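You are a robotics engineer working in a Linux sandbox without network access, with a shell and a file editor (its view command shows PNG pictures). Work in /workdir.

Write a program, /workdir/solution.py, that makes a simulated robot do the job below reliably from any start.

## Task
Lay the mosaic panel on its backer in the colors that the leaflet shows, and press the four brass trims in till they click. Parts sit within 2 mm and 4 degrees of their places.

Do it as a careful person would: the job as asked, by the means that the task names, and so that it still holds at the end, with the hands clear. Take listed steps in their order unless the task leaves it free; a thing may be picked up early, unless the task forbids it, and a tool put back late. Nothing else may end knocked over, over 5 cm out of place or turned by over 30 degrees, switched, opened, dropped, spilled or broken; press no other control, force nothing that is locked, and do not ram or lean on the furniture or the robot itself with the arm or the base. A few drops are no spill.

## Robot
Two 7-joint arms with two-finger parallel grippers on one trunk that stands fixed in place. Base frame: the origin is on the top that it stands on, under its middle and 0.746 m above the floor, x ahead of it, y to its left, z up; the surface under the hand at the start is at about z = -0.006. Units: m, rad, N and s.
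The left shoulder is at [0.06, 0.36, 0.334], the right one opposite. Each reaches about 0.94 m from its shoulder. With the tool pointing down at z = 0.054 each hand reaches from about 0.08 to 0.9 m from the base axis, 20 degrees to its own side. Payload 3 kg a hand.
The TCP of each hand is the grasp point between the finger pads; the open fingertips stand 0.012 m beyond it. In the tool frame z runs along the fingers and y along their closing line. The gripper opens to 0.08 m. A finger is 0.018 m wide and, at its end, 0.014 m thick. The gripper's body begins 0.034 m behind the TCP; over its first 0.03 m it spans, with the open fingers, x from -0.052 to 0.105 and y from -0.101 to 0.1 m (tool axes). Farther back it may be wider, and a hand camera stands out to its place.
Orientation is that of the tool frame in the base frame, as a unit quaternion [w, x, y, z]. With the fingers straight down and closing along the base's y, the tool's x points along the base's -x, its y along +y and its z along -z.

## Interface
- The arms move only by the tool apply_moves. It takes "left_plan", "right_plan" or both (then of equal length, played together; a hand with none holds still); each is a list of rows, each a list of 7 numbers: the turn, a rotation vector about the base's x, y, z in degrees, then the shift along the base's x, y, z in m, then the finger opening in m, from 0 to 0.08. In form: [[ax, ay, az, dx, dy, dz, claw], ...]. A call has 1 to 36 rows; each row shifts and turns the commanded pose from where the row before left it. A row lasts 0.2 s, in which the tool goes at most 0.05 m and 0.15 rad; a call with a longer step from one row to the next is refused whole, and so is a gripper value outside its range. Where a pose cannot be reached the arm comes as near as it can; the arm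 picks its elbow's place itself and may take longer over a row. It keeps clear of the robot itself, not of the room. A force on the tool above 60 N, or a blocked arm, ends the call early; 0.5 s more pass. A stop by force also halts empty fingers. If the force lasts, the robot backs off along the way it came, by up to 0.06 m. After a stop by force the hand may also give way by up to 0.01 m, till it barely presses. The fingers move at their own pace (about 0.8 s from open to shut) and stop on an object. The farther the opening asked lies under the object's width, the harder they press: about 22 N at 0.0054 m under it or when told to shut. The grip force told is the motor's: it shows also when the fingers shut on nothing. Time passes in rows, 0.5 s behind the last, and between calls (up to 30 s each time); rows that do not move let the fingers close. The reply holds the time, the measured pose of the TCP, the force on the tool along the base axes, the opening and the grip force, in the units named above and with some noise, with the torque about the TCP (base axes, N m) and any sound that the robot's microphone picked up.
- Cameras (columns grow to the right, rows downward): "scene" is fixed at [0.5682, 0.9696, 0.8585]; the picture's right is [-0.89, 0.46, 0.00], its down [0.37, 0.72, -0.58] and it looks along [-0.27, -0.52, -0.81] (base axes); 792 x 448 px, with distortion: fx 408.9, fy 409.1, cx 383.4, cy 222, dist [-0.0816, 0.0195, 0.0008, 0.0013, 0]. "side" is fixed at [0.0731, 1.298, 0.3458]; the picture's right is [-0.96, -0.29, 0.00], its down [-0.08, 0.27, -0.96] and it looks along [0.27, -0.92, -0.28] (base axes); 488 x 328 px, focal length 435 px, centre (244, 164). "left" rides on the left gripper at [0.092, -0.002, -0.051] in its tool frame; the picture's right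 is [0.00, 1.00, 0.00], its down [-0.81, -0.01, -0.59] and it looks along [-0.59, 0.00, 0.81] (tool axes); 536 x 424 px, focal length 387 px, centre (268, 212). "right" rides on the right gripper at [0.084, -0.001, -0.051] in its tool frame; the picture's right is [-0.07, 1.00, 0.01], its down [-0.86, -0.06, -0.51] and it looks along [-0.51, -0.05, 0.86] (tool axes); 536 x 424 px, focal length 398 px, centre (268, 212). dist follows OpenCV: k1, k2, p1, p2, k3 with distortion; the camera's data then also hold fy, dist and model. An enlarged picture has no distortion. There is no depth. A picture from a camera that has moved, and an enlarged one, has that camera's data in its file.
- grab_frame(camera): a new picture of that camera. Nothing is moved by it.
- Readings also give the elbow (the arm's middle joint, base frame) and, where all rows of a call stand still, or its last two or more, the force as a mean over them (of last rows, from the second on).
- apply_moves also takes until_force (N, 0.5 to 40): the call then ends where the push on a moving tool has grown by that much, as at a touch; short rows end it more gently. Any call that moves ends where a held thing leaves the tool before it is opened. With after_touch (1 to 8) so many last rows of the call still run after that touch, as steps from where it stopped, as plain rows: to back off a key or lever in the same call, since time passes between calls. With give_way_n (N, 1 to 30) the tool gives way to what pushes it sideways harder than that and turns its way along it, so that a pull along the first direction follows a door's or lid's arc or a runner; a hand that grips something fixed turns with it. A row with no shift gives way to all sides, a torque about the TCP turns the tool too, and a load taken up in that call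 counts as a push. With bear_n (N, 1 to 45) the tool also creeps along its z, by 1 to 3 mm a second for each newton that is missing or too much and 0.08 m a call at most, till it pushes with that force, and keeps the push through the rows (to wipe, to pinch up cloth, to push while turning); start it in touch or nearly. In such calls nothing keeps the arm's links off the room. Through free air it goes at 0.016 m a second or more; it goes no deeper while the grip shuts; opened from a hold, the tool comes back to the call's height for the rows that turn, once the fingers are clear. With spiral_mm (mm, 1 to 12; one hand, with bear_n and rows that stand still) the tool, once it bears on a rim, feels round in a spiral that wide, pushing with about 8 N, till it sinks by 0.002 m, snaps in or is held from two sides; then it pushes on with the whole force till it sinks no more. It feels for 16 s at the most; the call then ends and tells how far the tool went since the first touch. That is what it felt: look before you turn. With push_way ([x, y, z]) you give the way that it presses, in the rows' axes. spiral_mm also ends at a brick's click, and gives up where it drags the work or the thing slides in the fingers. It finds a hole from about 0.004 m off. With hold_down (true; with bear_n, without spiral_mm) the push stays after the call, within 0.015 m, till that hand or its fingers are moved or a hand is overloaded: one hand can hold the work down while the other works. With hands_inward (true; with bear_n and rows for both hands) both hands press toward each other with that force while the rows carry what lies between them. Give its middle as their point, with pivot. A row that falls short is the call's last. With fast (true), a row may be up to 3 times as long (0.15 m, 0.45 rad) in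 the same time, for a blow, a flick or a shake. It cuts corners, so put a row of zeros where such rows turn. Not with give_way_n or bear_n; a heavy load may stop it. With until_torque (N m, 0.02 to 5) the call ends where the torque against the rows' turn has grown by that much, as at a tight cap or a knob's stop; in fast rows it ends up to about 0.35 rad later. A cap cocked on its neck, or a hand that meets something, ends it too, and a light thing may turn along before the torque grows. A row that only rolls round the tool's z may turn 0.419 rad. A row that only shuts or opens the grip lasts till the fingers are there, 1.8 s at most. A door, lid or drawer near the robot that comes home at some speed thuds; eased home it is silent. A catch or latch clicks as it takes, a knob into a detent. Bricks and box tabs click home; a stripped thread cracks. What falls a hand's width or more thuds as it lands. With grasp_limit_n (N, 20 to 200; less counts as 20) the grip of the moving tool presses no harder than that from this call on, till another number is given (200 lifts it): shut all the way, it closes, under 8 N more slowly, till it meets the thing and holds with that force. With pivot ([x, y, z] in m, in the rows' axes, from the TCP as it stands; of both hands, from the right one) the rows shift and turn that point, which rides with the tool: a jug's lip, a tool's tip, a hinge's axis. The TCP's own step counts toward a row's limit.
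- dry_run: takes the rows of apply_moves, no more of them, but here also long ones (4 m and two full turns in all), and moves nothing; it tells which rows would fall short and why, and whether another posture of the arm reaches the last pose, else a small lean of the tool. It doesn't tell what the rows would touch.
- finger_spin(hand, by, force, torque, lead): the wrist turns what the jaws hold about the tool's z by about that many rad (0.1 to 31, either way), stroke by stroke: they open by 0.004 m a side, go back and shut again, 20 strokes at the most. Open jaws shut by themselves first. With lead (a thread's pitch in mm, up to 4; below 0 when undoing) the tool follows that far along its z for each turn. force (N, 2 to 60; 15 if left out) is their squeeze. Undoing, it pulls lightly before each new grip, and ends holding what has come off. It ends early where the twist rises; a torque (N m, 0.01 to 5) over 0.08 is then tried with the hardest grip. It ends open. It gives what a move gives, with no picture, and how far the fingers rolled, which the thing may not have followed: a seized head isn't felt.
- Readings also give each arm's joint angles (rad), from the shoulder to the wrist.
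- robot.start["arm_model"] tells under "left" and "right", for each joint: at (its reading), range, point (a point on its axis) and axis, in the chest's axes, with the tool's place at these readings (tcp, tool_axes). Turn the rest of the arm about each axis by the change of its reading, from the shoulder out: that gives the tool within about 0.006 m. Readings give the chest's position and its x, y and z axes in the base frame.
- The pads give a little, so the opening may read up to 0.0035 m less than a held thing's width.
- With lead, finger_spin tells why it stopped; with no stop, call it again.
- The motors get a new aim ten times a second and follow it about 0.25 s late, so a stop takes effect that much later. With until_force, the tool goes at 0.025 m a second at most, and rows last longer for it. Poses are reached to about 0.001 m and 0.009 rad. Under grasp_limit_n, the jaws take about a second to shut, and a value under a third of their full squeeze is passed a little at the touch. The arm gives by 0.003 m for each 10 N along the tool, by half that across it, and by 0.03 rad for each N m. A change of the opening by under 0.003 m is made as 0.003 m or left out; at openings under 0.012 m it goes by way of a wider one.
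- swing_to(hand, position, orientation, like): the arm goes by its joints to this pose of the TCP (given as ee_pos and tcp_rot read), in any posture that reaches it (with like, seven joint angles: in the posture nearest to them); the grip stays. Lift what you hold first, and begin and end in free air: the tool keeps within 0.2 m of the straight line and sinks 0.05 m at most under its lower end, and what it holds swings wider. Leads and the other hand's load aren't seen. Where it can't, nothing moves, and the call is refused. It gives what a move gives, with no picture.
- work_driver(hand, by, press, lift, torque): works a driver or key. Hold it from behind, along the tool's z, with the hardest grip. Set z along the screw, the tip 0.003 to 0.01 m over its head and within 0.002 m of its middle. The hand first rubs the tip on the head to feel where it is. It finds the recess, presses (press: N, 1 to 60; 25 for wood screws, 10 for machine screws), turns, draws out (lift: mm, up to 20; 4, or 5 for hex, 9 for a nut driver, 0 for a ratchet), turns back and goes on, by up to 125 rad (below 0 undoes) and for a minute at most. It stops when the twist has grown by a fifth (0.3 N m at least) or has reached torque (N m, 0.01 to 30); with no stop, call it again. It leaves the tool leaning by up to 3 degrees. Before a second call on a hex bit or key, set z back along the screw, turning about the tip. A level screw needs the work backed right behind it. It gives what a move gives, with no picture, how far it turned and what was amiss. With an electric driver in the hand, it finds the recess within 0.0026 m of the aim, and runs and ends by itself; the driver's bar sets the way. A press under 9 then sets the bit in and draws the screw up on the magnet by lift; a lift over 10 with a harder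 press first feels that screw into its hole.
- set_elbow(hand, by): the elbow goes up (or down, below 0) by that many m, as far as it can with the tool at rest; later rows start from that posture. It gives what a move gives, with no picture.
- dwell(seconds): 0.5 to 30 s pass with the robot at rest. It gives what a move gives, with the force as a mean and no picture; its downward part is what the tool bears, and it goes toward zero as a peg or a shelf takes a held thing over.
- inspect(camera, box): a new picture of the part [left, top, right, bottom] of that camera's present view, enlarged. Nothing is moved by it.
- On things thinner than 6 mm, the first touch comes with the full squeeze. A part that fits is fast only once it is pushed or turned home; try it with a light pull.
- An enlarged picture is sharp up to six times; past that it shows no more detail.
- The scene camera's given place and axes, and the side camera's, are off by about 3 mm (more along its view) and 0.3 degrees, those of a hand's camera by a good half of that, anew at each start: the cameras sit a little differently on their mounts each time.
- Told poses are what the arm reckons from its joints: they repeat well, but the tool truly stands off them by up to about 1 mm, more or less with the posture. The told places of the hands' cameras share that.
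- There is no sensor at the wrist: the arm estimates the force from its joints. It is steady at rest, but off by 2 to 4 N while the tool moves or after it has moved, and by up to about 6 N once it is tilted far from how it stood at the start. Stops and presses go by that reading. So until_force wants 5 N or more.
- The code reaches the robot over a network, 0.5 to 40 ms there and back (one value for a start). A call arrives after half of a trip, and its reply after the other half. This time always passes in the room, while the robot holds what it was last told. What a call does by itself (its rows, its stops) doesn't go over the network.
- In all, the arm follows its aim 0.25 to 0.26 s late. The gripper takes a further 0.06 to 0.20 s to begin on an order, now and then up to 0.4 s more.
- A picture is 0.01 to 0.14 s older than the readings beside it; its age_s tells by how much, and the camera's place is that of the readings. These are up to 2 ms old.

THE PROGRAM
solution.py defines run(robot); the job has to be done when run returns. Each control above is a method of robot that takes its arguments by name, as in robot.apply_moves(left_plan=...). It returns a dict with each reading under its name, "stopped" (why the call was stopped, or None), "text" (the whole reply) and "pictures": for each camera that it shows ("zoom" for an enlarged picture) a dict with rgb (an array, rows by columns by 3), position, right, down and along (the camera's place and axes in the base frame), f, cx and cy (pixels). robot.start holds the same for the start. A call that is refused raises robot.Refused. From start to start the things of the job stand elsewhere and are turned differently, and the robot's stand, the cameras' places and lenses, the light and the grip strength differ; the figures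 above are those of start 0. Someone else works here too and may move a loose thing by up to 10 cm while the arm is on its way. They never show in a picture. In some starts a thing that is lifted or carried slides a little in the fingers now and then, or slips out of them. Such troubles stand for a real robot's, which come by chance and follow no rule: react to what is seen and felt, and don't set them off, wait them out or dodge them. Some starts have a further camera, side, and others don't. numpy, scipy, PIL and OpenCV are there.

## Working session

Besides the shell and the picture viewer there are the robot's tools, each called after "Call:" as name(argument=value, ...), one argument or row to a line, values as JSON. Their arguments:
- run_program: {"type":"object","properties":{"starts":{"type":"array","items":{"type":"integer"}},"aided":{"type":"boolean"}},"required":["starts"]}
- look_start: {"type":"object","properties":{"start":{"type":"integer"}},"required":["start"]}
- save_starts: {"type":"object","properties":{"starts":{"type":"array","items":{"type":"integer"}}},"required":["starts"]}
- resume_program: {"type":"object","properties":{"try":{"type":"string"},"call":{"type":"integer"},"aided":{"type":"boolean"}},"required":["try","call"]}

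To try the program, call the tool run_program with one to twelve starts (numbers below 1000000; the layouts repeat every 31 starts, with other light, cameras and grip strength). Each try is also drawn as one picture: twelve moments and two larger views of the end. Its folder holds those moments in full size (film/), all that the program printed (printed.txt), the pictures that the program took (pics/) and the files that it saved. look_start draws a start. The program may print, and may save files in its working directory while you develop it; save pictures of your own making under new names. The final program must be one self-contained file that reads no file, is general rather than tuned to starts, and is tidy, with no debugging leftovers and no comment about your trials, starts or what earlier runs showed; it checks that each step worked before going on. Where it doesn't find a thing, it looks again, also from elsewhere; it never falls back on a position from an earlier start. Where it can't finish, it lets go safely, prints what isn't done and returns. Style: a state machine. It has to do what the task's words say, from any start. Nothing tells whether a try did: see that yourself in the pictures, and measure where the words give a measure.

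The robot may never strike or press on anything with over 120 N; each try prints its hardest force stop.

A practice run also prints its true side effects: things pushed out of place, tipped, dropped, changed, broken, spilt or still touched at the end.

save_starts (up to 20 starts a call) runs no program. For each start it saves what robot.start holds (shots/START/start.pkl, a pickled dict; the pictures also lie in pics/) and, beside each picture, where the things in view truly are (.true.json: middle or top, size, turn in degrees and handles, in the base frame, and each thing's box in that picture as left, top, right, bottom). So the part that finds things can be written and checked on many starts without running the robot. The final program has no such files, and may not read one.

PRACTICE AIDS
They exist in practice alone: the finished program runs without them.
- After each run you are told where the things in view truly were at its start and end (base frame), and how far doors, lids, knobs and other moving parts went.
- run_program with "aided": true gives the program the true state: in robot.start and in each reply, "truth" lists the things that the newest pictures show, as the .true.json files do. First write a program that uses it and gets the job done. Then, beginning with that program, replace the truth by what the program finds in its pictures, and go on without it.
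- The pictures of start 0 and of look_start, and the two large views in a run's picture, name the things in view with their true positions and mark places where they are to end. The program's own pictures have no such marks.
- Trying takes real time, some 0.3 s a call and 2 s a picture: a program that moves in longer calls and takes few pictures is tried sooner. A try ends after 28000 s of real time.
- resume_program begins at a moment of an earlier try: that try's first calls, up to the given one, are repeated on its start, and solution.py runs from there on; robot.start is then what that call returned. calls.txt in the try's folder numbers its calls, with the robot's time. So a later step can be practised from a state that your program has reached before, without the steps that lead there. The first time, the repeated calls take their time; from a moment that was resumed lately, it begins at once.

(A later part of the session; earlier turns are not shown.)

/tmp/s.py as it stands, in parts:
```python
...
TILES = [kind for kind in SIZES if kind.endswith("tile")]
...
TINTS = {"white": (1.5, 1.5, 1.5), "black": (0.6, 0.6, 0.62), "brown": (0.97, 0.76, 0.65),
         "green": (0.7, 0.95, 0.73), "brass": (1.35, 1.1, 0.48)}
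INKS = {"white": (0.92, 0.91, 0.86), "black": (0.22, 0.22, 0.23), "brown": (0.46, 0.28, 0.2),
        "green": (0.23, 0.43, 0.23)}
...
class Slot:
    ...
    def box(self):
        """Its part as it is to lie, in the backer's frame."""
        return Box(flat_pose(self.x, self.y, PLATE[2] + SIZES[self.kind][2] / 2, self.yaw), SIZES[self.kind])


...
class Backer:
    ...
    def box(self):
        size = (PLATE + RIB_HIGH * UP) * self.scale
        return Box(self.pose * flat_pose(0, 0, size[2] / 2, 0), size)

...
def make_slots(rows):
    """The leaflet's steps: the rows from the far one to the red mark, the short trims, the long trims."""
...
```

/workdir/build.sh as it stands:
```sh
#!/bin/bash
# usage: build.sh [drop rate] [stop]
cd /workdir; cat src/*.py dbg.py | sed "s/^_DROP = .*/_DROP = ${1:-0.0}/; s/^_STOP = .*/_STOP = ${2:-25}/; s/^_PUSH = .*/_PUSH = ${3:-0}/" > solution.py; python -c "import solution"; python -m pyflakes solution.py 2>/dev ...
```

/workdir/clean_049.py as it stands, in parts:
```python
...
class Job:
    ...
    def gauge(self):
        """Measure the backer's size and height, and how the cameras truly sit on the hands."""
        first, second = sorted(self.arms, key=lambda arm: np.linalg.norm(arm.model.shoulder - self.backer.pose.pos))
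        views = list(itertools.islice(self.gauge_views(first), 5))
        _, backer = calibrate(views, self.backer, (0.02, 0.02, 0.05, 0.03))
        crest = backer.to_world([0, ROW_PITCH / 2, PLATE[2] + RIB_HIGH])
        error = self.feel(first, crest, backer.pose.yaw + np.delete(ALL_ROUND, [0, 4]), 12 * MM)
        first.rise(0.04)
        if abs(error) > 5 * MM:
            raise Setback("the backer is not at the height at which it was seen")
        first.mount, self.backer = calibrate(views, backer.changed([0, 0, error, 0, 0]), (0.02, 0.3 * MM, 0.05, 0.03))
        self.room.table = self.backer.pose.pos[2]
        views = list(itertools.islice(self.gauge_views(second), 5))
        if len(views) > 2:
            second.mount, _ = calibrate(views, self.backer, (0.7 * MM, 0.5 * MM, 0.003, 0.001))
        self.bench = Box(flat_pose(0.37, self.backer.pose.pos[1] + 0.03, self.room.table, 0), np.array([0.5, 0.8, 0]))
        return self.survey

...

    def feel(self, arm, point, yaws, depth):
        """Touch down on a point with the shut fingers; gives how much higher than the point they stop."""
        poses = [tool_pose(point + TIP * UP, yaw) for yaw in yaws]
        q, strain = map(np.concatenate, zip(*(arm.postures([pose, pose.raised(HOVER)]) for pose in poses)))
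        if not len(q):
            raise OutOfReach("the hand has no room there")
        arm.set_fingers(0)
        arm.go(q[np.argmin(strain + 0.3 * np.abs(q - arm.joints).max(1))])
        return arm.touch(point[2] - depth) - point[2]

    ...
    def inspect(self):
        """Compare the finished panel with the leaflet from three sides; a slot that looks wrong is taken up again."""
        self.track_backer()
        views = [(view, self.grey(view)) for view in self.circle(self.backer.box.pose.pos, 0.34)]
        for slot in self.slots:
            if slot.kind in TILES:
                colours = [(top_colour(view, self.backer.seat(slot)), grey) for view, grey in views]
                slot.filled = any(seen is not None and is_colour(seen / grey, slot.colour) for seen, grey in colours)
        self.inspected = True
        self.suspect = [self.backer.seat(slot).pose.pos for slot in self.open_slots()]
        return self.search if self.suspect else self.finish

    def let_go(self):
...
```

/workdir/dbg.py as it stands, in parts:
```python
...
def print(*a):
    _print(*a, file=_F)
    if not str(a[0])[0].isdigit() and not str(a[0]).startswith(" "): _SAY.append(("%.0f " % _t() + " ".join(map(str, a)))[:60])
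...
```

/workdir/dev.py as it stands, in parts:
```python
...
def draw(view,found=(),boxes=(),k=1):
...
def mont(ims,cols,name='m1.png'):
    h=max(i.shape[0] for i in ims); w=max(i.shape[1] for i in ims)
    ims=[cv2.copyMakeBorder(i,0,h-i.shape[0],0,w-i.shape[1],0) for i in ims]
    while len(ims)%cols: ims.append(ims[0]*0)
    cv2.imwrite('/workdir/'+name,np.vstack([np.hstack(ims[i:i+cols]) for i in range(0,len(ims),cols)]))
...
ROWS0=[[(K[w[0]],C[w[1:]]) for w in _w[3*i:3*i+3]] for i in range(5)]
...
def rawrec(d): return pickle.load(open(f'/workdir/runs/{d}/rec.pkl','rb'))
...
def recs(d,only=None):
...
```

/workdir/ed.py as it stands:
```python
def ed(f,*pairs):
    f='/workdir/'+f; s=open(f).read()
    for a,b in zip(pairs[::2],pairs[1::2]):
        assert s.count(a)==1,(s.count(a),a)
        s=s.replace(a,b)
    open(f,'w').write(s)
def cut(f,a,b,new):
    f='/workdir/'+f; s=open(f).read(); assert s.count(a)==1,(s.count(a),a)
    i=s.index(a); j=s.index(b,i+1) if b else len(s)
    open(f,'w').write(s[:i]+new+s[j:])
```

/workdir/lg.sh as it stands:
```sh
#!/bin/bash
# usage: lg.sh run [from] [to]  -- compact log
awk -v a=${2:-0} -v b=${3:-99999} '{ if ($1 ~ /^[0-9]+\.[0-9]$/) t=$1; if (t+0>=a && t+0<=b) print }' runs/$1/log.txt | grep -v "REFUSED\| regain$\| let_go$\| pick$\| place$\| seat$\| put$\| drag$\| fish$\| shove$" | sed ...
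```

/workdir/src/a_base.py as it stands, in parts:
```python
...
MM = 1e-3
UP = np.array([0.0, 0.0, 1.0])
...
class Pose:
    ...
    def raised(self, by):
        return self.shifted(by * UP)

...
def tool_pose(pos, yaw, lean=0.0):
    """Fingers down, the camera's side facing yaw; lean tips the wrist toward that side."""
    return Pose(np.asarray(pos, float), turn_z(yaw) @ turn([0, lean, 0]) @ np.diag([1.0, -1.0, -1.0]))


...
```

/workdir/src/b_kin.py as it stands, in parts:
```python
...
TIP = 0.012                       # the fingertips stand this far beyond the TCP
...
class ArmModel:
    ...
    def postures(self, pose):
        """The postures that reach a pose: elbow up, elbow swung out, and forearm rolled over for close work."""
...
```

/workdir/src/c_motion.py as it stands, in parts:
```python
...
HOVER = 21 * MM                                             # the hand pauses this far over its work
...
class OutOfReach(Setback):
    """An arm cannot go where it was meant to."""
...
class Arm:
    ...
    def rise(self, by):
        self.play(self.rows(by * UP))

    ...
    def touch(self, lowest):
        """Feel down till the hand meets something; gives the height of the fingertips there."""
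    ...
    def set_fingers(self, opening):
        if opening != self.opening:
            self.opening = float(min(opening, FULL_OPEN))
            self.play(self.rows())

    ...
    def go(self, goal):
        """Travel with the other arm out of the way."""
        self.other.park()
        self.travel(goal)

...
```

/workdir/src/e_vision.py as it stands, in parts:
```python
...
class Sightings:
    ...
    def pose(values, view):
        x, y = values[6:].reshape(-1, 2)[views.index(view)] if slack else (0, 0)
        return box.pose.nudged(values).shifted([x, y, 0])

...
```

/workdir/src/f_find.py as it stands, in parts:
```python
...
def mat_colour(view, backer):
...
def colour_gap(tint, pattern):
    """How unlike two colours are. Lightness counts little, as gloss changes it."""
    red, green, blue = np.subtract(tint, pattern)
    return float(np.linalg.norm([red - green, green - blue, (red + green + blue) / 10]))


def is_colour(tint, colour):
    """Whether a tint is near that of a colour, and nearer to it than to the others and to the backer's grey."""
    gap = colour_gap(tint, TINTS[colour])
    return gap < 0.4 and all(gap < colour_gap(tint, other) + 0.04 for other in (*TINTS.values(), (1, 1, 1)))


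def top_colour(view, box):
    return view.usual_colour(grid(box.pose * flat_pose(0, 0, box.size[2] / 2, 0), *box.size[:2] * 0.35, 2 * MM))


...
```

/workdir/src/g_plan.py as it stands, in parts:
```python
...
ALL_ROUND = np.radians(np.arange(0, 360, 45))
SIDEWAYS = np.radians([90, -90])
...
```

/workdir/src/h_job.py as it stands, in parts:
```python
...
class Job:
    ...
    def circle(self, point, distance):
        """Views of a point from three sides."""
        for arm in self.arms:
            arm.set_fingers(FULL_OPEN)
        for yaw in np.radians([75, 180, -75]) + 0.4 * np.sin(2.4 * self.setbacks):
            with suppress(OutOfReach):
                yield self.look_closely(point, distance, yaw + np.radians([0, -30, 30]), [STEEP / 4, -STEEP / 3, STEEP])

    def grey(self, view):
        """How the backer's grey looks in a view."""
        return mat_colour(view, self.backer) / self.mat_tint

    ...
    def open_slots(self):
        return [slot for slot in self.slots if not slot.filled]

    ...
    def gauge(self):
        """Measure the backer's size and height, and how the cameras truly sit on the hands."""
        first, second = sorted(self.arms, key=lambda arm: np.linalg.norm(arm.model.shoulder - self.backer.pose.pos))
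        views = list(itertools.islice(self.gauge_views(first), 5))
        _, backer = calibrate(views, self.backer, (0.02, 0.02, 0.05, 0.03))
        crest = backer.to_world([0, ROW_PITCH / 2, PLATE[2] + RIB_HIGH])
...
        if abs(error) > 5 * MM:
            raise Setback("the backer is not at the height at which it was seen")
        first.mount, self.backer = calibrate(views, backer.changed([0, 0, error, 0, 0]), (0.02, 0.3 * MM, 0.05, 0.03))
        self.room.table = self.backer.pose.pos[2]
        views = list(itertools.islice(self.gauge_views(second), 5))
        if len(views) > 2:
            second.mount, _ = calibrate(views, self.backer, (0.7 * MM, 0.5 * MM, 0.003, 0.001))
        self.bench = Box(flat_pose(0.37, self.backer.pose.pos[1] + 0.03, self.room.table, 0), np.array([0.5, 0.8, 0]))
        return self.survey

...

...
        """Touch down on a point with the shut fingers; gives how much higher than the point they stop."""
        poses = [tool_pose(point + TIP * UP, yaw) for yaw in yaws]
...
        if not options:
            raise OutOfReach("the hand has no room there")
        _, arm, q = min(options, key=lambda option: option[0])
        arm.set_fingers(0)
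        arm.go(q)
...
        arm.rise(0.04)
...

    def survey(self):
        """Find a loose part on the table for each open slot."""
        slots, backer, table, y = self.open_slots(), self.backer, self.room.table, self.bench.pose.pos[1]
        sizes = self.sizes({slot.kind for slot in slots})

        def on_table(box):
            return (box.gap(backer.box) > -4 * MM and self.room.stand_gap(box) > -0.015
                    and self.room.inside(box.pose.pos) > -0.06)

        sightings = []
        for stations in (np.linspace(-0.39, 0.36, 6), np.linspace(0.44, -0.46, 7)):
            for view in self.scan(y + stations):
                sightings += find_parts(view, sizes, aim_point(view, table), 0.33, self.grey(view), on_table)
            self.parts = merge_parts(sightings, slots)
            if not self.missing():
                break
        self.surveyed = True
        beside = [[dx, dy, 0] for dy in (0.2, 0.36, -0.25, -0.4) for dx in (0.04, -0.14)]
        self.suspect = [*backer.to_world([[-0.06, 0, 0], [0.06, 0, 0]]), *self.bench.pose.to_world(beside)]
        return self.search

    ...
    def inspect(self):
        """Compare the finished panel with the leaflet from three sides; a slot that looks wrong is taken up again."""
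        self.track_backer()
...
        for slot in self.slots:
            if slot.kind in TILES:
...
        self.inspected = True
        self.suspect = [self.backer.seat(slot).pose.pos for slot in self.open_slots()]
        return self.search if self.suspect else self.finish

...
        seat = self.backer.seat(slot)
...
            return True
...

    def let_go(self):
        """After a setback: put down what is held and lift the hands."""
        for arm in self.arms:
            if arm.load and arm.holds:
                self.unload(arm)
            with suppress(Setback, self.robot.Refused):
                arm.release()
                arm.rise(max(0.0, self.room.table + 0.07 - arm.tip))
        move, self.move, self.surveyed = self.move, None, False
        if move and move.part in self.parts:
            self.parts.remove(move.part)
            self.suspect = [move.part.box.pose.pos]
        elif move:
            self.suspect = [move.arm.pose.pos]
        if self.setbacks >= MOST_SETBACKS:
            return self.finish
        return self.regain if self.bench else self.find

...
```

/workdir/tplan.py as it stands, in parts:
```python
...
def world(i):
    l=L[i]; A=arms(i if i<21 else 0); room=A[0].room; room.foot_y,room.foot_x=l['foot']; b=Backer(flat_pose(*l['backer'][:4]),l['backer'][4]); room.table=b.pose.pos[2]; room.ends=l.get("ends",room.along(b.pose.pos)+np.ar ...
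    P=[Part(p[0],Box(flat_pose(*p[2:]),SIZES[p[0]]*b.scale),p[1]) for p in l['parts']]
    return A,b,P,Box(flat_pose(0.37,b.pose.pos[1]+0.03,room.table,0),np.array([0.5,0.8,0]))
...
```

View /workdir/m1.png

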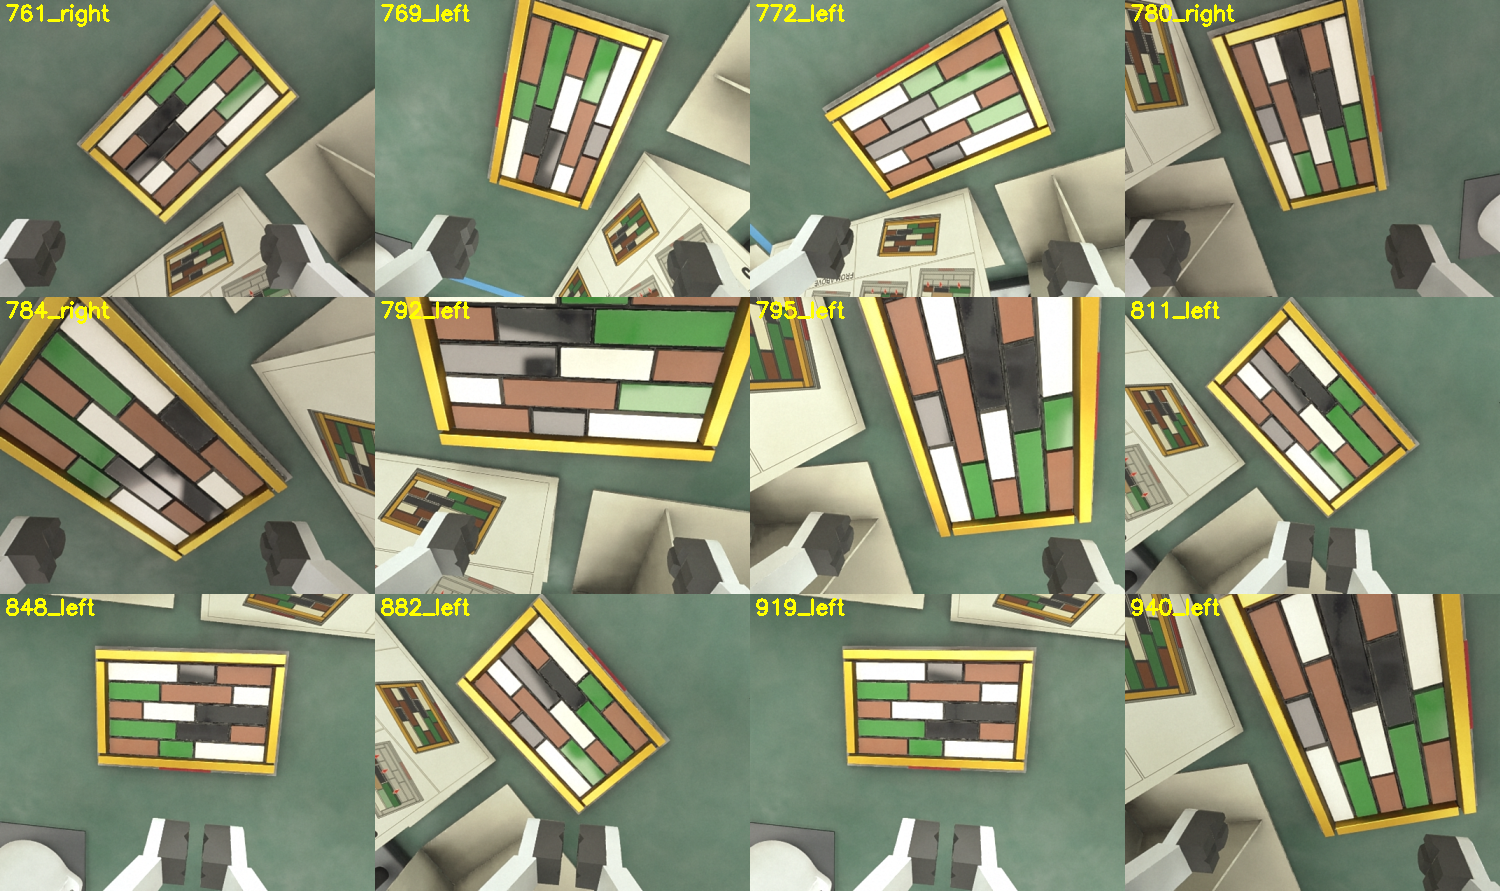

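```bash
cd /workdir && PYTHONPATH=. python - <<'E'
from ed import *
cut('src/h_job.py','    def feel(self, arm, point, yaws, depth):','    def survey(self):','''    def feel(self, arms, point, yaws):
        """Touch down on a point with the shut fingers; gives how much higher than the point they stop."""
        poses = [tool_pose(point + TIP * UP, yaw) for yaw in yaws]
        options = [(strain + 0.3 * np.abs(q - arm.joints).max(), arm, q) for arm in arms for pose in poses
                   for q, strain in zip(*arm.postures([pose, pose.raised(HOVER)]))]
        if not options:
            raise OutOfReach("the hand has no room there")
        _, arm, q = min(options, key=lambda option: option[0])
        arm.set_fingers(0)
        arm.go(q)
        height = arm.touch(point[2] - 15 * MM)
        arm.rise(0.04)
        return height - point[2]

''')
ed('src/h_job.py','''        error = self.feel(first, crest, backer.pose.yaw + np.delete(ALL_ROUND, [0, 4]), 12 * MM)
        first.rise(0.04)
''','''        error = self.feel([first], crest, backer.pose.yaw + np.delete(ALL_ROUND, [0, 4]))
''','''        views = [(view, self.grey(view)) for view in self.circle(self.backer.box.pose.pos, 0.34)]
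        for slot in self.slots:
            if slot.kind in TILES:
                colours = [(top_colour(view, self.backer.seat(slot)), grey) for view, grey in views]
                slot.filled = any(seen is not None and is_colour(seen / grey, slot.colour) for seen, grey in colours)
        self.inspected = True
        self.suspect = [self.backer.seat(slot).pose.pos for slot in self.open_slots()]
        return self.search if self.suspect else self.finish
''','''        views = list(self.circle(self.backer.box.pose.pos, 0.34))
        for slot in self.slots:
            if slot.kind in TILES:
                slot.filled = self.holds_its_tile(slot, views)
        self.inspected = True
        self.suspect = [self.backer.seat(slot).pose.pos for slot in self.open_slots()]
        return self.search if self.suspect else self.finish

    def holds_its_tile(self, slot, views):
        """Whether a slot shows its colour. A glossy black tile can look like the bare backer; then it is felt for."""
        seat = self.backer.seat(slot)
        tints = [seen / self.grey(view) for view in views if (seen := top_colour(view, seat)) is not None]
        if any(is_colour(tint, slot.colour) for tint in tints):
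            return True
        top = np.append(seat.pose.pos[:2], seat.top)
        return slot.colour == "black" and abs(self.feel(self.arms, top, seat.pose.yaw + SIDEWAYS)) < 2 * MM
''')
E
./build.sh; awk 'length>120' src/*.py; cat tplan.py | head -30; cat > t103.py <<'E'
from tplan import *
for i in sorted(L):
    A,b,P,bench=world(i); S=make_slots(ROWS0); out=[]
    for s in S:
        if s.colour=='black':
            seat=b.seat(s); top=np.append(seat.pose.pos[:2],seat.top)
            poses=[tool_pose(top+TIP*UP,y) for y in seat.pose.yaw+SIDEWAYS]
            out.append(sum(len(a.postures([p,p.raised(HOVER)])[0]) for a in A for p in poses))
    print(i,out,end='; ')
E
python t103.py
```

```text
from dev import *
L=pickle.load(open('lay.pkl','rb'))
for f in sorted(glob.glob('runs/*/lay.pkl')): L[int(f.split('start')[1].split('/')[0])%31]=pickle.load(open(f,'rb'))
def world(i):
    l=L[i]; A=arms(i if i<21 else 0); room=A[0].room; room.foot_y,room.foot_x=l['foot']; b=Backer(flat_pose(*l['backer'][:4]),l['backer'][4]); room.table=b.pose.pos[2]; room.ends=l.get("ends",room.along(b.pose.pos)+np.array([-0.465,0.58]))
    P=[Part(p[0],Box(flat_pose(*p[2:]),SIZES[p[0]]*b.scale),p[1]) for p in l['parts']]
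    return A,b,P,Box(flat_pose(0.37,b.pose.pos[1]+0.03,room.table,0),np.array([0.5,0.8,0]))
def sim(A,b,P,bench,verbose=True):
    S=make_slots(ROWS0); b0=b; n=0; T=time.time()
    for k in range(70):
        o=[s for s in S if not s.filled]
        if not o: break
        t=time.time()
        try: m=Planner(A,b,S,P,bench).next_move([s for s in o if s.step==o[0].step])
        except Setback as e: print('  FAIL',[str(s) for s in o if s.step==o[0].step],e,'%.1fs'%(time.time()-t)); break
        box=m.part.box if m.part else b.box
        if not m.slot:
            n+=1
            if verbose and (not m.part or len(sys.argv)==2): print('  step',o[0].step,m.arm.name,'drag' if m.drags else 'carry',m.part and (m.part.colour+' '+m.part.kind),box.pose.pos[:2].round(3),(m.goal.pose.pos-box.pose.pos)[:2].round(3),m.grip.pos[:2].round(3),'lean %.0f cost %.1f'%(np.degrees(m.grip.tilt),m.cost))
        if m.slot: m.slot.filled=True; P.remove(m.part)
        elif m.part: m.part.box=m.goal
        else: b=Backer(b.pose.shifted(m.goal.pose.pos-box.pose.pos),b.scale)
    sl=b0.pose.to_local(b.pose.pos)[1]; print('  slid %.3f'%sl,[(m:=Planner(A,b,S,P,bench).haul(-sh*sl)) and '%.2f/%.0f'%(m.grip.pos[1],np.degrees(m.grip.tilt)) for sh in (.85,.7,.5)],end='')
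    print('  extra',n,'left',len(o),'%.0fs'%(time.time()-T))
if __name__=='__main__':
  for i in (map(int,sys.argv[1:]) if sys.argv[1:] else sorted(L)):
    w=world(i); print(i,w[1].pose.pos,'gap %.3f'%w[0][0].room.stand_gap(w[1].box),len(w[2])); sim(*w)
0 [7, 24, 26]; 1 [9, 25, 31]; 2 [6, 25, 9]; 3 [6, 13, 16]; 4 [13, 29, 33]; 5 [12, 29, 30]; 6 [10, 29, 33]; 7 [10, 24, 32]; 8 [7, 24, 18]; 9 [9, 23, 31]; 10 [10, 26, 31]; 11 [11, 28, 31]; 12 [7, 25, 27]; 13 [9, 25, 32]; 14 [7, 24, 31]; 15 [11, 27, 29]; 16 [9, 24, 26]; 17 [13, 28, 31]; 18 [11, 26, 33]; 19 [11, 27, 34]; 20 [10, 24, 32]; 21 [11, 25, 10]; 23 [10, 25, 27]; 24 [10, 28, 32]; 26 [29, 32, 36]; 27 [11, 30, 33]; 28 [11, 24, 29]; 29 [10, 26, 29]; 
```

```bash
cd /workdir && cat > t104.py <<'E'
# margins of the final colour check on all recorded inspections
from dev import *
from collections import defaultdict
M=defaultdict(list)
for d in sorted(glob.glob('runs/0[34]*/rec.pkl')):
    name=d.split('/')[1]; R=rawrec(name)
    idx=[i for i,e in enumerate(R) if e['state']=='inspect'][1:4]
    if len(idx)<2: continue
    V=recs(R,idx); b=V[0].backer
    G=[mat_colour(v,b)/v.mat_tint for v in V]
    for s in V[0].slots:
        if s.kind in TILES:
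            T=[c/g for v,g in zip(V,G) if (c:=top_colour(v,b.seat(s))) is not None]
            m=max(min(0.4-colour_gap(t,TINTS[s.colour]),*(colour_gap(t,o)+0.04-colour_gap(t,TINTS[s.colour]) for k,o in [*TINTS.items(),('g',(1,1,1))] if k!=s.colour)) for t in T)
            M[s.colour].append((round(m,3),name))
for c,l in M.items(): print(c,len(l),sorted(l)[:4])
E
timeout 560 python t104.py
```

```text
white 220 [(0.033, '047_start100'), (0.041, '037_start12'), (0.046, '037_start12'), (0.052, '037_start12')]
black 165 [(-0.066, '048_start235'), (-0.054, '048_start252'), (-0.039, '044_start28'), (-0.035, '045_start222')]
brown 275 [(0.239, '047_start95'), (0.243, '041_start39'), (0.243, '047_start102'), (0.247, '034_start0')]
green 165 [(0.013, '037_start14'), (0.041, '041_start39'), (0.11, '047_start95'), (0.135, '048_start252')]
```

```bash
cd /workdir && PYTHONPATH=. python - <<'E'
from ed import *
cut('src/h_job.py','    def holds_its_tile(self, slot, views):','    def let_go(self):','''    def holds_its_tile(self, slot, views):
        """Whether a slot shows its colour. Gloss can make a tile look like the bare backer; then it is felt for."""
        seat = self.backer.seat(slot)
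        tints = [seen / self.grey(view) for view in views if (seen := top_colour(view, seat)) is not None]
        shown = [colour for colour in INKS if any(is_colour(tint, colour) for tint in tints)]
        if {slot.colour, "brown", "green"}.intersection(shown):
            return slot.colour in shown
        return abs(self.feel(self.arms, np.append(seat.pose.pos[:2], seat.top), seat.pose.yaw + SIDEWAYS)) < 2 * MM

''')
E
./build.sh; awk 'length>120' src/*.py
```

```text
(no output)
```

Call:
run_program(
  starts=[316,319,331,334,337],
  aided=true,
)

```text
start 316: the program ran to its end; ended at 1840 s after 1126 calls; force stops 1, the hardest at 65 N; side effects: none; picture: runs/050_start316/film.png
truly, at the start (base frame, m): ribbed backer middle [0.369, -0.094, -0.002], turned -98.0 degrees; long white tile middle [0.354, 0.259, -0.004], turned 78.0 degrees; short black tile middle [0.239, -0.307, -0.004], turned 80.0 degrees; medium brown tile middle [0.365, 0.157, -0.004], turned -103.0 degrees; medium green tile middle [0.251, 0.104, -0.004], turned -78.0 degrees; long brown tile middle [0.31, 0.283, -0.004], turned -94.0 degrees; short white tile middle [0.366, -0.281, -0.004], turned -93.0 degrees; short brown tile middle [0.329, -0.364, -0.004], turned -170.0 degrees; medium white tile middle [0.171, 0.271, -0.004], turned -60.0 degrees; long black tile middle [0.259, 0.221, -0.004], turned -67.0 degrees; long green tile middle [0.403, 0.272, -0.004], turned -85.0 degrees; medium black tile middle [0.45, -0.315, -0.004], turned 92.0 degrees; short brown tile middle [0.162, -0.278, -0.004], turned -88.0 degrees; medium brown tile middle [0.441, 0.161, -0.004], turned -95.0 degrees; short green tile middle [0.319, -0.268, -0.004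], turned -88.0 degrees; long white tile middle [0.117, 0.088, -0.004], turned 94.0 degrees
truly, at the end (base frame, m): ribbed backer middle [0.364, -0.09, -0.002], turned -98.0 degrees; long white tile middle [0.422, -0.037, 0.007], turned 82.0 degrees; short black tile middle [0.413, -0.108, 0.007], turned 82.0 degrees; medium brown tile middle [0.404, -0.168, 0.007], turned -98.0 degrees; medium green tile middle [0.399, -0.022, 0.007], turned -98.0 degrees; long brown tile middle [0.388, -0.105, 0.007], turned -97.0 degrees; short white tile middle [0.378, -0.176, 0.007], turned -98.0 degrees; short brown tile middle [0.375, -0.008, 0.007], turned -98.0 degrees; medium white tile middle [0.367, -0.067, 0.007], turned -98.0 degrees; long black tile middle [0.356, -0.149, 0.007], turned -98.0 degrees; long green tile middle [0.347, -0.027, 0.007], turned -98.0 degrees; medium black tile middle [0.336, -0.109, 0.007], turned 82.0 degrees; short brown tile middle [0.328, -0.169, 0.007], turned -97.0 degrees; medium brown tile middle [0.323, -0.012, 0.007], turned -98.0 degrees; short green tile middle [0.315, -0.072, 0.007], turned -98.0 degrees; long white tile middle [0.306, -0.143, 0.007], turned 82.0 degrees
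5 962 pick: there is no free way for the arm; 1325 fish: the hand was stopped by force; 1840 The mosaic is laid and all four trims have clicked.

start 319: the program ran to its end; ended at 1484 s after 932 calls; force stops 2, the hardest at 60 N; side effects: none; picture: runs/050_start319/film.png
truly, at the start (base frame, m): ribbed backer middle [0.355, -0.058, 0.005], turned -88.0 degrees; long white tile middle [0.289, 0.159, 0.002], turned 92.0 degrees; short black tile middle [0.071, -0.167, 0.002], turned -75.0 degrees; medium brown tile middle [0.231, 0.328, 0.002], turned -71.0 degrees; medium green tile middle [0.42, 0.301, 0.002], turned -96.0 degrees; long brown tile middle [0.37, -0.424, 0.002], turned -152.0 degrees; short white tile middle [0.268, -0.284, 0.002], turned -70.0 degrees; short brown tile middle [0.382, -0.247, 0.002], turned -78.0 degrees; medium white tile middle [0.043, 0.168, 0.002], turned -128.0 degrees; long black tile middle [0.415, 0.145, 0.002], turned -96.0 degrees; long green tile middle [0.3, 0.309, 0.002], turned 100.0 degrees; medium black tile middle [0.364, 0.28, 0.002], turned -80.0 degrees; short brown tile middle [0.373, -0.32, 0.002], turned -113.0 degrees; medium brown tile middle [0.338, 0.153, 0.002], turned 109.0 degrees; short green tile middle [0.32, -0.294, 0.002], turned -113.0 degrees; long white tile middle [0.247, 0.142, 0.002], turned 97.0 degrees
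truly, at the end (base frame, m): ribbed backer middle [0.342, -0.063, 0.005], turned -87.0 degrees; long white tile middle [0.392, 0.003, 0.014], turned 93.0 degrees; short black tile middle [0.396, -0.073, 0.014], turned 92.0 degrees; medium brown tile middle [0.285, 0.011, 0.014], turned -87.0 degrees; medium green tile middle [0.365, 0.013, 0.014], turned -87.0 degrees; long brown tile middle [0.369, -0.074, 0.014], turned -88.0 degrees; short white tile middle [0.372, -0.15, 0.014], turned -88.0 degrees; short brown tile middle [0.319, -0.153, 0.014], turned -87.0 degrees; medium white tile middle [0.341, -0.039, 0.014], turned -87.0 degrees; long black tile middle [0.345, -0.127, 0.014], turned -87.0 degrees; long green tile middle [0.312, -0.001, 0.014], turned 93.0 degrees; medium black tile middle [0.316, -0.089, 0.014], turned -88.0 degrees; short brown tile middle [0.338, 0.025, 0.014], turned -87.0 degrees; medium brown tile middle [0.398, -0.137, 0.014], turned 92.0 degrees; short green tile middle [0.288, -0.054, 0.014], turned -87.0 degrees; long white tile middle [0.291, -0.129, 0.014], turned 93.0 degrees
4 1083 latch: the brass short trim of step 7 has not clicked; 1428 drag: the hand was stopped by force; 1484 The mosaic is laid and all four trims have clicked.

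start 331: the program ran to its end; ended at 1203 s after 826 calls; force stops 0; side effects: none; picture: runs/050_start331/film.png
truly, at the start (base frame, m): ribbed backer middle [0.344, 0.336, 0.0], turned -91.0 degrees; long white tile middle [0.359, 0.538, -0.003], turned -89.0 degrees; short black tile middle [0.173, 0.125, -0.003], turned -112.0 degrees; medium brown tile middle [0.254, 0.678, -0.003], turned -81.0 degrees; medium green tile middle [0.189, 0.018, -0.003], turned -11.0 degrees; long brown tile middle [0.422, 0.541, -0.003], turned -80.0 degrees; short white tile middle [0.293, 0.73, -0.003], turned 90.0 degrees; short brown tile middle [0.238, 0.131, -0.003], turned -122.0 degrees; medium white tile middle [0.144, 0.685, -0.003], turned -92.0 degrees; long black tile middle [0.338, 0.66, -0.003], turned 88.0 degrees; long green tile middle [0.386, 0.686, -0.003], turned -98.0 degrees; medium black tile middle [0.329, 0.078, -0.003], turned 71.0 degrees; short brown tile middle [0.298, 0.145, -0.003], turned -106.0 degrees; medium brown tile middle [0.263, 0.567, -0.003], turned 94.0 degrees; short green tile middle [0.409, 0.078, -0.003], turned -82.0 degrees; long white tile middle [0.31, 0.544, -0.003], turned -89.0 degrees
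truly, at the end (base frame, m): ribbed backer middle [0.326, 0.336, 0.0], turned -91.0 degrees; long white tile middle [0.382, 0.399, 0.009], turned -91.0 degrees; short black tile middle [0.38, 0.323, 0.009], turned -91.0 degrees; medium brown tile middle [0.379, 0.258, 0.009], turned -91.0 degrees; medium green tile middle [0.355, 0.412, 0.009], turned 88.0 degrees; long brown tile middle [0.353, 0.322, 0.009], turned -91.0 degrees; short white tile middle [0.352, 0.245, 0.009], turned -91.0 degrees; short brown tile middle [0.298, 0.246, 0.009], turned -91.0 degrees; medium white tile middle [0.327, 0.361, 0.009], turned 89.0 degrees; long black tile middle [0.325, 0.271, 0.009], turned -91.0 degrees; long green tile middle [0.301, 0.401, 0.009], turned 89.0 degrees; medium black tile middle [0.299, 0.311, 0.009], turned 89.0 degrees; short brown tile middle [0.329, 0.426, 0.009], turned -91.0 degrees; medium brown tile middle [0.274, 0.415, 0.009], turned -91.0 degrees; short green tile middle [0.273, 0.349, 0.009], turned -91.0 degrees; long white tile middle [0.271, 0.272, 0.009], turned 89.0 degrees
2 518 place: stopped (right hand): the held thing left the too; 1203 The mosaic is laid and all four trims have clicked.

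start 334: the program ran to its end; ended at 1573 s after 956 calls; force stops 1, the hardest at 60 N; side effects: none; picture: runs/050_start334/film.png
truly, at the start (base frame, m): ribbed backer middle [0.342, -0.122, 0.008], turned -92.0 degrees; long white tile middle [0.272, 0.112, 0.005], turned 93.0 degrees; short black tile middle [0.297, -0.32, 0.005], turned -87.0 degrees; medium brown tile middle [0.283, 0.238, 0.005], turned -94.0 degrees; medium green tile middle [0.423, 0.242, 0.005], turned -83.0 degrees; long brown tile middle [0.373, 0.098, 0.005], turned 99.0 degrees; short white tile middle [0.367, -0.319, 0.005], turned -107.0 degrees; short brown tile middle [0.213, -0.309, 0.005], turned -59.0 degrees; medium white tile middle [0.368, 0.249, 0.005], turned 81.0 degrees; long black tile middle [0.319, 0.095, 0.005], turned 89.0 degrees; long green tile middle [0.187, 0.11, 0.005], turned -79.0 degrees; medium black tile middle [0.422, -0.331, 0.005], turned -90.0 degrees; short brown tile middle [0.083, -0.233, 0.005], turned -120.0 degrees; medium brown tile middle [0.328, 0.252, 0.005], turned -98.0 degrees; short green tile middle [0.083, 0.121, 0.005], turned 109.0 degrees; long white tile middle [0.427, 0.104, 0.005], turned 87.0 degrees
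truly, at the end (base frame, m): ribbed backer middle [0.333, -0.124, 0.008], turned -92.0 degrees; long white tile middle [0.393, -0.058, 0.018], turned 88.0 degrees; short black tile middle [0.39, -0.139, 0.018], turned -92.0 degrees; medium brown tile middle [0.387, -0.207, 0.018], turned -92.0 degrees; medium green tile middle [0.364, -0.043, 0.018], turned -92.0 degrees; long brown tile middle [0.361, -0.138, 0.018], turned 88.0 degrees; short white tile middle [0.358, -0.22, 0.018], turned -92.0 degrees; short brown tile middle [0.337, -0.029, 0.018], turned 88.0 degrees; medium white tile middle [0.334, -0.098, 0.018], turned 88.0 degrees; long black tile middle [0.33, -0.192, 0.018], turned 88.0 degrees; long green tile middle [0.307, -0.054, 0.018], turned -92.0 degrees; medium black tile middle [0.303, -0.149, 0.018], turned -92.0 degrees; short brown tile middle [0.301, -0.217, 0.018], turned -92.0 degrees; medium brown tile middle [0.279, -0.04, 0.018], turned -92.0 degrees; short green tile middle [0.276, -0.109, 0.018], turned -92.0 degrees; long white tile middle [0.273, -0.19, 0.018], turned 88.0 degrees
4 1299 pick: the brass long trim is not where it was; 1332 pick: the brass long trim is not where it was; 1573 The mosaic is laid and all four trims have clicked.

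start 337: the program ran to its end; ended at 1320 s after 858 calls; force stops 0; side effects: none; picture: runs/050_start337/film.png
truly, at the start (base frame, m): ribbed backer middle [0.375, 0.1, 0.006], turned -87.0 degrees; long white tile middle [0.223, 0.285, 0.003], turned -52.0 degrees; short black tile middle [0.312, 0.478, 0.003], turned -59.0 degrees; medium brown tile middle [0.359, 0.44, 0.003], turned -94.0 degrees; medium green tile middle [0.486, 0.413, 0.003], turned -85.0 degrees; long brown tile middle [0.39, 0.322, 0.003], turned -93.0 degrees; short white tile middle [0.216, 0.449, 0.003], turned -73.0 degrees; short brown tile middle [0.406, -0.135, 0.003], turned -56.0 degrees; medium white tile middle [0.353, -0.157, 0.003], turned -89.0 degrees; long black tile middle [0.462, 0.307, 0.003], turned -101.0 degrees; long green tile middle [0.404, 0.469, 0.003], turned 95.0 degrees; medium black tile middle [0.291, 0.319, 0.003], turned 91.0 degrees; short brown tile middle [0.096, 0.01, 0.003], turned -96.0 degrees; medium brown tile middle [0.32, -0.098, 0.003], turned -120.0 degrees; short green tile middle [0.263, -0.114, 0.003], turned -99.0 degrees; long white tile middle [0.34, 0.31, 0.003], turned -106.0 degrees
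truly, at the end (base frame, m): ribbed backer middle [0.365, 0.104, 0.006], turned -86.0 degrees; long white tile middle [0.317, 0.038, 0.014], turned 94.0 degrees; short black tile middle [0.418, 0.096, 0.014], turned -86.0 degrees; medium brown tile middle [0.306, 0.175, 0.014], turned -85.0 degrees; medium green tile middle [0.385, 0.18, 0.014], turned -86.0 degrees; long brown tile middle [0.392, 0.094, 0.014], turned -86.0 degrees; short white tile middle [0.397, 0.02, 0.014], turned -86.0 degrees; short brown tile middle [0.358, 0.191, 0.014], turned -85.0 degrees; medium white tile middle [0.362, 0.128, 0.014], turned -86.0 degrees; long black tile middle [0.369, 0.041, 0.014], turned -86.0 degrees; long green tile middle [0.333, 0.165, 0.014], turned 94.0 degrees; medium black tile middle [0.34, 0.078, 0.014], turned 94.0 degrees; short brown tile middle [0.345, 0.015, 0.014], turned -85.0 degrees; medium brown tile middle [0.423, 0.033, 0.014], turned -86.0 degrees; short green tile middle [0.311, 0.112, 0.014], turned -86.0 degrees; long white tile middle [0.412, 0.171, 0.014], turned -86.0 degrees
4 796 place: stopped (left hand): the held thing left the tool; 973 pick: the medium tile is not held as it should be; 1320 The mosaic is laid and all four trims have clicked.
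```

```bash
cd /workdir && for s in 316 319 331 334 337; do echo "== $s"; grep -v "^ \|^[0-9]" runs/050_start$s/log.txt | cut -c1-90; sed -n '/ inspect$/,$p' runs/050_start$s/log.txt | grep touch; done; ./lg.sh 050_start316 1270 1345; echo; ./lg.sh 050_start319 1030 1150; echo; ./lg.sh 050_start334 1270 1380; echo; ./lg.sh 050_start331 1130 1203 | grep -v "touch\|box"
```

```text
== 316
pick: the medium tile is not held as it should be
drag: the brown short tile is not where it was
pick: there is no free way for the arm
fish: the hand was stopped by force
The mosaic is laid and all four trims have clicked.
    touch 20.3 over table, 14.8 over lowest
    touch 20.0 over table, 14.5 over lowest
== 319
pick: the short trim is not held as it should be
latch: the brass short trim of step 7 has not clicked
drag: the hand was stopped by force
The mosaic is laid and all four trims have clicked.
== 331
place: stopped (right hand): the held thing left the tool; the commanded pose is now the m
The mosaic is laid and all four trims have clicked.
== 334
place: stopped (right hand): the held thing left the tool; the commanded pose is now the m
pick: the brass long trim is not where it was
pick: the brass long trim is not where it was
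The mosaic is laid and all four trims have clicked.
== 337
place: stopped (left hand): the held thing left the tool; the commanded pose is now the me
place: stopped (left hand): the held thing left the tool; the commanded pose is now the me
pick: the medium tile is not held as it should be
The mosaic is laid and all four trims have clicked.
    touch 21.1 over table, 14.7 over lowest
1302.8 CHOOSE right fish None short trim [ 0.384 -0.443] [0.006 0.058] lean 0 cost 1.7 cpu 0.9 
 heard None | stopped stopped in row 1 (right hand): the force on the tool passed its limit 
fish: the hand was stopped by force
 #114 backer 0.87 d [-0.3 -0.1 -0. ] 0.00 deg
 #117 stray brass 122 0.94 ([ 0.384, -0.443, 0.007]), 'yaw 163 tilt 8 h 15')

 #69 box 0.96 d [-0.1 0.1 0.2] [-0. -0. 0.]
 #69 backer 0.85 d [-0.6 0. 0.2] 0.35 deg
 touch 24.2 over table, 7.8 over lowest
1074.1 latch
 touch 27.8 over table, 3.7 over lowest
 press 14 0.1 [0.2, -4.1, 15.9]
 press 28 0.1 [-1.8, -3.7, 32.8]
 press 40 -0.0 [-2.1, -4.8, 42.1]
 press 47 -0.0 [-1.9, -6.0, 51.8]
 press 52 -0.0 [-1.7, -5.6, 50.5]
 press 53 -0.0 [-1.6, -5.5, 50.5]
latch: the brass short trim of step 7 has not clicked
 #70 backer 0.78 d [0.8 0.2 0. ] -0.34 deg
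1091.8 CHOOSE left fish None short trim [ 0.33 -0.183] [-0.03 0.155] lean 0 cost 9.1 cpu 17.1 
 lifted along -0.042 width 10.6 F [ 0.4 1.3 -2.9] T [0. 0.18 0.05]
1132.0 hand_over

1274.8 CHOOSE left pick brass long trim of step 8 long trim [ 0.21 -0.112] [ 0.04 -0.008] lean 0 cost 0.5 cpu 0.2 
pick: the brass long trim is not where it was
 #82 backer 0.84 d [ 0.5 1. -0. ] -0.15 deg
 #85 stray brass 274 0.85 ([ 0.22 , -0.092, 0.008]), 'yaw 88 tilt 7 h 17')
1321.7 CHOOSE left pick brass long trim of step 8 long trim [ 0.17 -0.112] [ 0.08 -0.007] lean 0 cost 0.5 cpu 0.1 
pick: the brass long trim is not where it was
 #87 backer 0.79 d [ 0.3 -0.3 -0. ] 0.00 deg
 #90 stray brass 274 0.97 ([ 0.183, -0.084, 0.008]), 'yaw 90 tilt 1 h 17')
1353.4 survey
 parts 2 of 2, cpu 5.2

1137.5 inspect
 #83 backer 0.75 d [ 0.9 0.6 -0. ] 0.06 deg
1195.5 finish
The mosaic is laid and all four trims have clicked.
```

```bash
cd /workdir; ./lg.sh 050_start316 900 1000 | grep -v "touch\|width"; echo ...; awk '$1 ~ /^[0-9]+\.[0-9]$/{t=$1} t>1235 && t<1460' runs/050_start316/log.txt | cut -c1-150 | grep -v "touch\|width"; echo; ./lg.sh 050_start334 1150 1280 | grep -v "touch\|width\|press"; cat > t100.py <<'E'
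from dev import *
ims=[cv2.resize(draw(v),None,fx=.7,fy=.7,interpolation=cv2.INTER_AREA) for v in recs('050_start316',[113,115,116,117])+recs('050_start334',[79,80,81,84])]
mont(ims,4)
E
python t100.py
```

```text
 916.8 CHOOSE right drag None short tile [ 0.168 -0.278] [ 0.115 -0.111] lean 19 cost 5.4 cpu 9.0 
 #73 box 0.69 d [-2.1 -0.1 0. ] [ 0. 0. -5.6]
 #73 box 0.69 d [-0. 0. 0.] [ 0. 0. -0.2]
 #73 box 0.69 d [3. 0. 0.] [ 0. 0. -0.2]
 #73 box 0.69 d [-3. 0. 0.] [ 0. 0. -0.1]
 #74 box 0.96 d [-0.1 0.1 0. ] [ 0. -0. -0.2]
 #74 box 0.96 d [0. 0. 0.] [ 0. -0. 0.]
 #74 box 0.96 d [3. 0. 0.] [ 0. -0. -0.]
 #74 box 0.96 d [-3. 0. 0.] [ 0. -0. -0.]
 951.8 CHOOSE right pick brown short tile of step 5 short tile [ 0.273 -0.389] [0.031 0.223] lean 0 cost 2.7 cpu 0.1 
 #75 box 0.96 d [ 0. -0. 0.] [ 0. -0. 0.]
 #75 box 0.96 d [-0. 0. 0.] [ 0. -0. 0.]
 #75 box 0.96 d [3. 0. 0.] [ 0. -0. -0.]
 #75 box 0.96 d [-3. -0. 0.] [ 0. -0. -0.]
 heard None | stopped stopped (right hand): the arm was blocked (arm near the robot's body);
 heard None | stopped stopped (right hand): the arm was blocked (arm near the robot's body);
 heard None | stopped stopped (right hand): the arm was blocked (arm near the robot's body);
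pick: there is no free way for the arm
 #76 backer 0.88 d [ 0.9 0.3 -0. ] 0.03 deg
 #79 stray brown 45 0.97 ([ 0.273, -0.389, 0.005]), 'yaw 90 tilt 1 h 9')
 true [ 0.273 -0.388 0.005] -90.0 0
 993.2 survey
 parts 7 of 8, cpu 18.7
 #95 stray brass 122 0.00 None
 #98 stray brass 122 0.00 None
 #101 stray brass 122 0.00 None
 #104 stray brass 122 0.00 None
 #107 stray brass 122 0.00 None
 #110 stray brass 122 0.00 None
 #113 stray brass 122 0.68 ([ 0.384, -0.443, 0.01 ]), 'yaw 163 tilt 13 h 11')
...
1302.8 CHOOSE right fish None short trim [ 0.384 -0.443] [0.006 0.058] lean 0 cost 1.7 cpu 0.9 
1302.8 fish
    heard None | stopped stopped in row 1 (right hand): the force on the tool passed its limit 
fish: the hand was stopped by force
1325.1 let_go
1329.2 regain
    #114 backer 0.87 d [-0.3 -0.1 -0. ] 0.00 deg
    #117 stray brass 122 0.94 (array([ 0.384, -0.443,  0.007]), 'yaw 163 tilt 8 h 15')
1349.2 survey
    parts 8 of 8, cpu 9.2
1382.5 CHOOSE right pick brown short tile of step 5 short tile [ 0.272 -0.389] [0.033 0.223] lean 0 cost 2.8 cpu 0.1 
1382.5 pick
    #124 box 0.96 d [-1.3  1.3 -0. ] [-0.  -0.  -0.1]
    #124 box 0.96 d [-0.  0. -0.] [-0. -0. -0.]
    #124 box 0.96 d [ 3. -0. -0.] [-0. -0.  0.]
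    #124 box 0.96 d [-3.  0. -0.] [-0. -0. -0.]
1412.4 place
    REFUSED right [ 0.305 -0.167  0.058] [-0.02  0.12  0.52  2.94 -0.58  0.11 -3.5 ] it found no way there; nothing moved
    REFUSED right [ 0.331 -0.229  0.063] [ 0.15  0.16 -0.04  2.85 -1.63 -0.06 -3.24] it found no way there; nothing moved
    #125 box 0.95 d [-0.2  0.   0.6] [0. 0. 0.]
    #125 backer 0.83 d [0.7 0.7 0.4] -0.02 deg
1432.5 seat
1437.1 CHOOSE left pick green short tile of step 6 short tile [ 0.319 -0.269] [-0.025  0.201] lean 0 cost 0.9 cpu 0.3 
1437.1 pick
    #126 box 0.95 d [-0.9  0.6 -0. ] [-0.  -0.  -0.8]
    #126 box 0.95 d [-0.  0. -0.] [ 0. -0. -0.]
    #126 box 0.95 d [ 3.  0. -0.] [ 0. -0. -0.]
    #126 box 0.95 d [-3.  0. -0.] [ 0. -0. -0.]

 #77 box 0.72 d [-0.1 0.1 0.1] [-0. -0. 0.1]
 #77 backer 0.79 d [-0.8 0.3 0.3] 0.42 deg
 heard snap | stopped stopped in row 13 (right hand): the force on the tool changed by as mu
1169.6 latch
1175.1 CHOOSE right pick None short trim [ 0.184 -0.486] [0.066 0.014] lean 0 cost 4.2 cpu 1.5 
 #78 box 0.97 d [ 1.6 -1.3 -0. ] [0. 0. 0.4]
 #78 box 0.97 d [ 0. -0. -0.] [0. 0. 0.]
 #78 box 0.97 d [ 3. -0. -0.] [ 0. 0. -0.]
 #78 box 0.97 d [-3. -0. -0.] [0. 0. 0.]
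1215.0 CHOOSE right pick brass short trim of step 7 short trim [ 0.25 -0.472] [0.076 0.219] lean 0 cost 4.9 cpu 0.1 
 #79 box 0.97 d [ 1. -0.6 0. ] [-0. -0. 1.]
 #79 box 0.97 d [ 0. -0. 0.] [-0. -0. -0.]
 #79 box 0.97 d [ 3. -0. 0.] [-0. -0. 0.]
 #79 box 0.97 d [-3. -0. 0.] [-0. -0. 0.]
 #80 box 0.72 d [ 0.3 0.2 -0.6] [0. 0. 0.1]
 #80 backer 0.87 d [-0.4 -0.4 0. ] -0.06 deg
1269.4 latch
 heard snap | stopped stopped in row 6 (right hand): the force on the tool changed by as muc
1274.8 CHOOSE left pick brass long trim of step 8 long trim [ 0.21 -0.112] [ 0.04 -0.008] lean 0 cost 0.5 cpu 0.2 
pick: the brass long trim is not where it was
```

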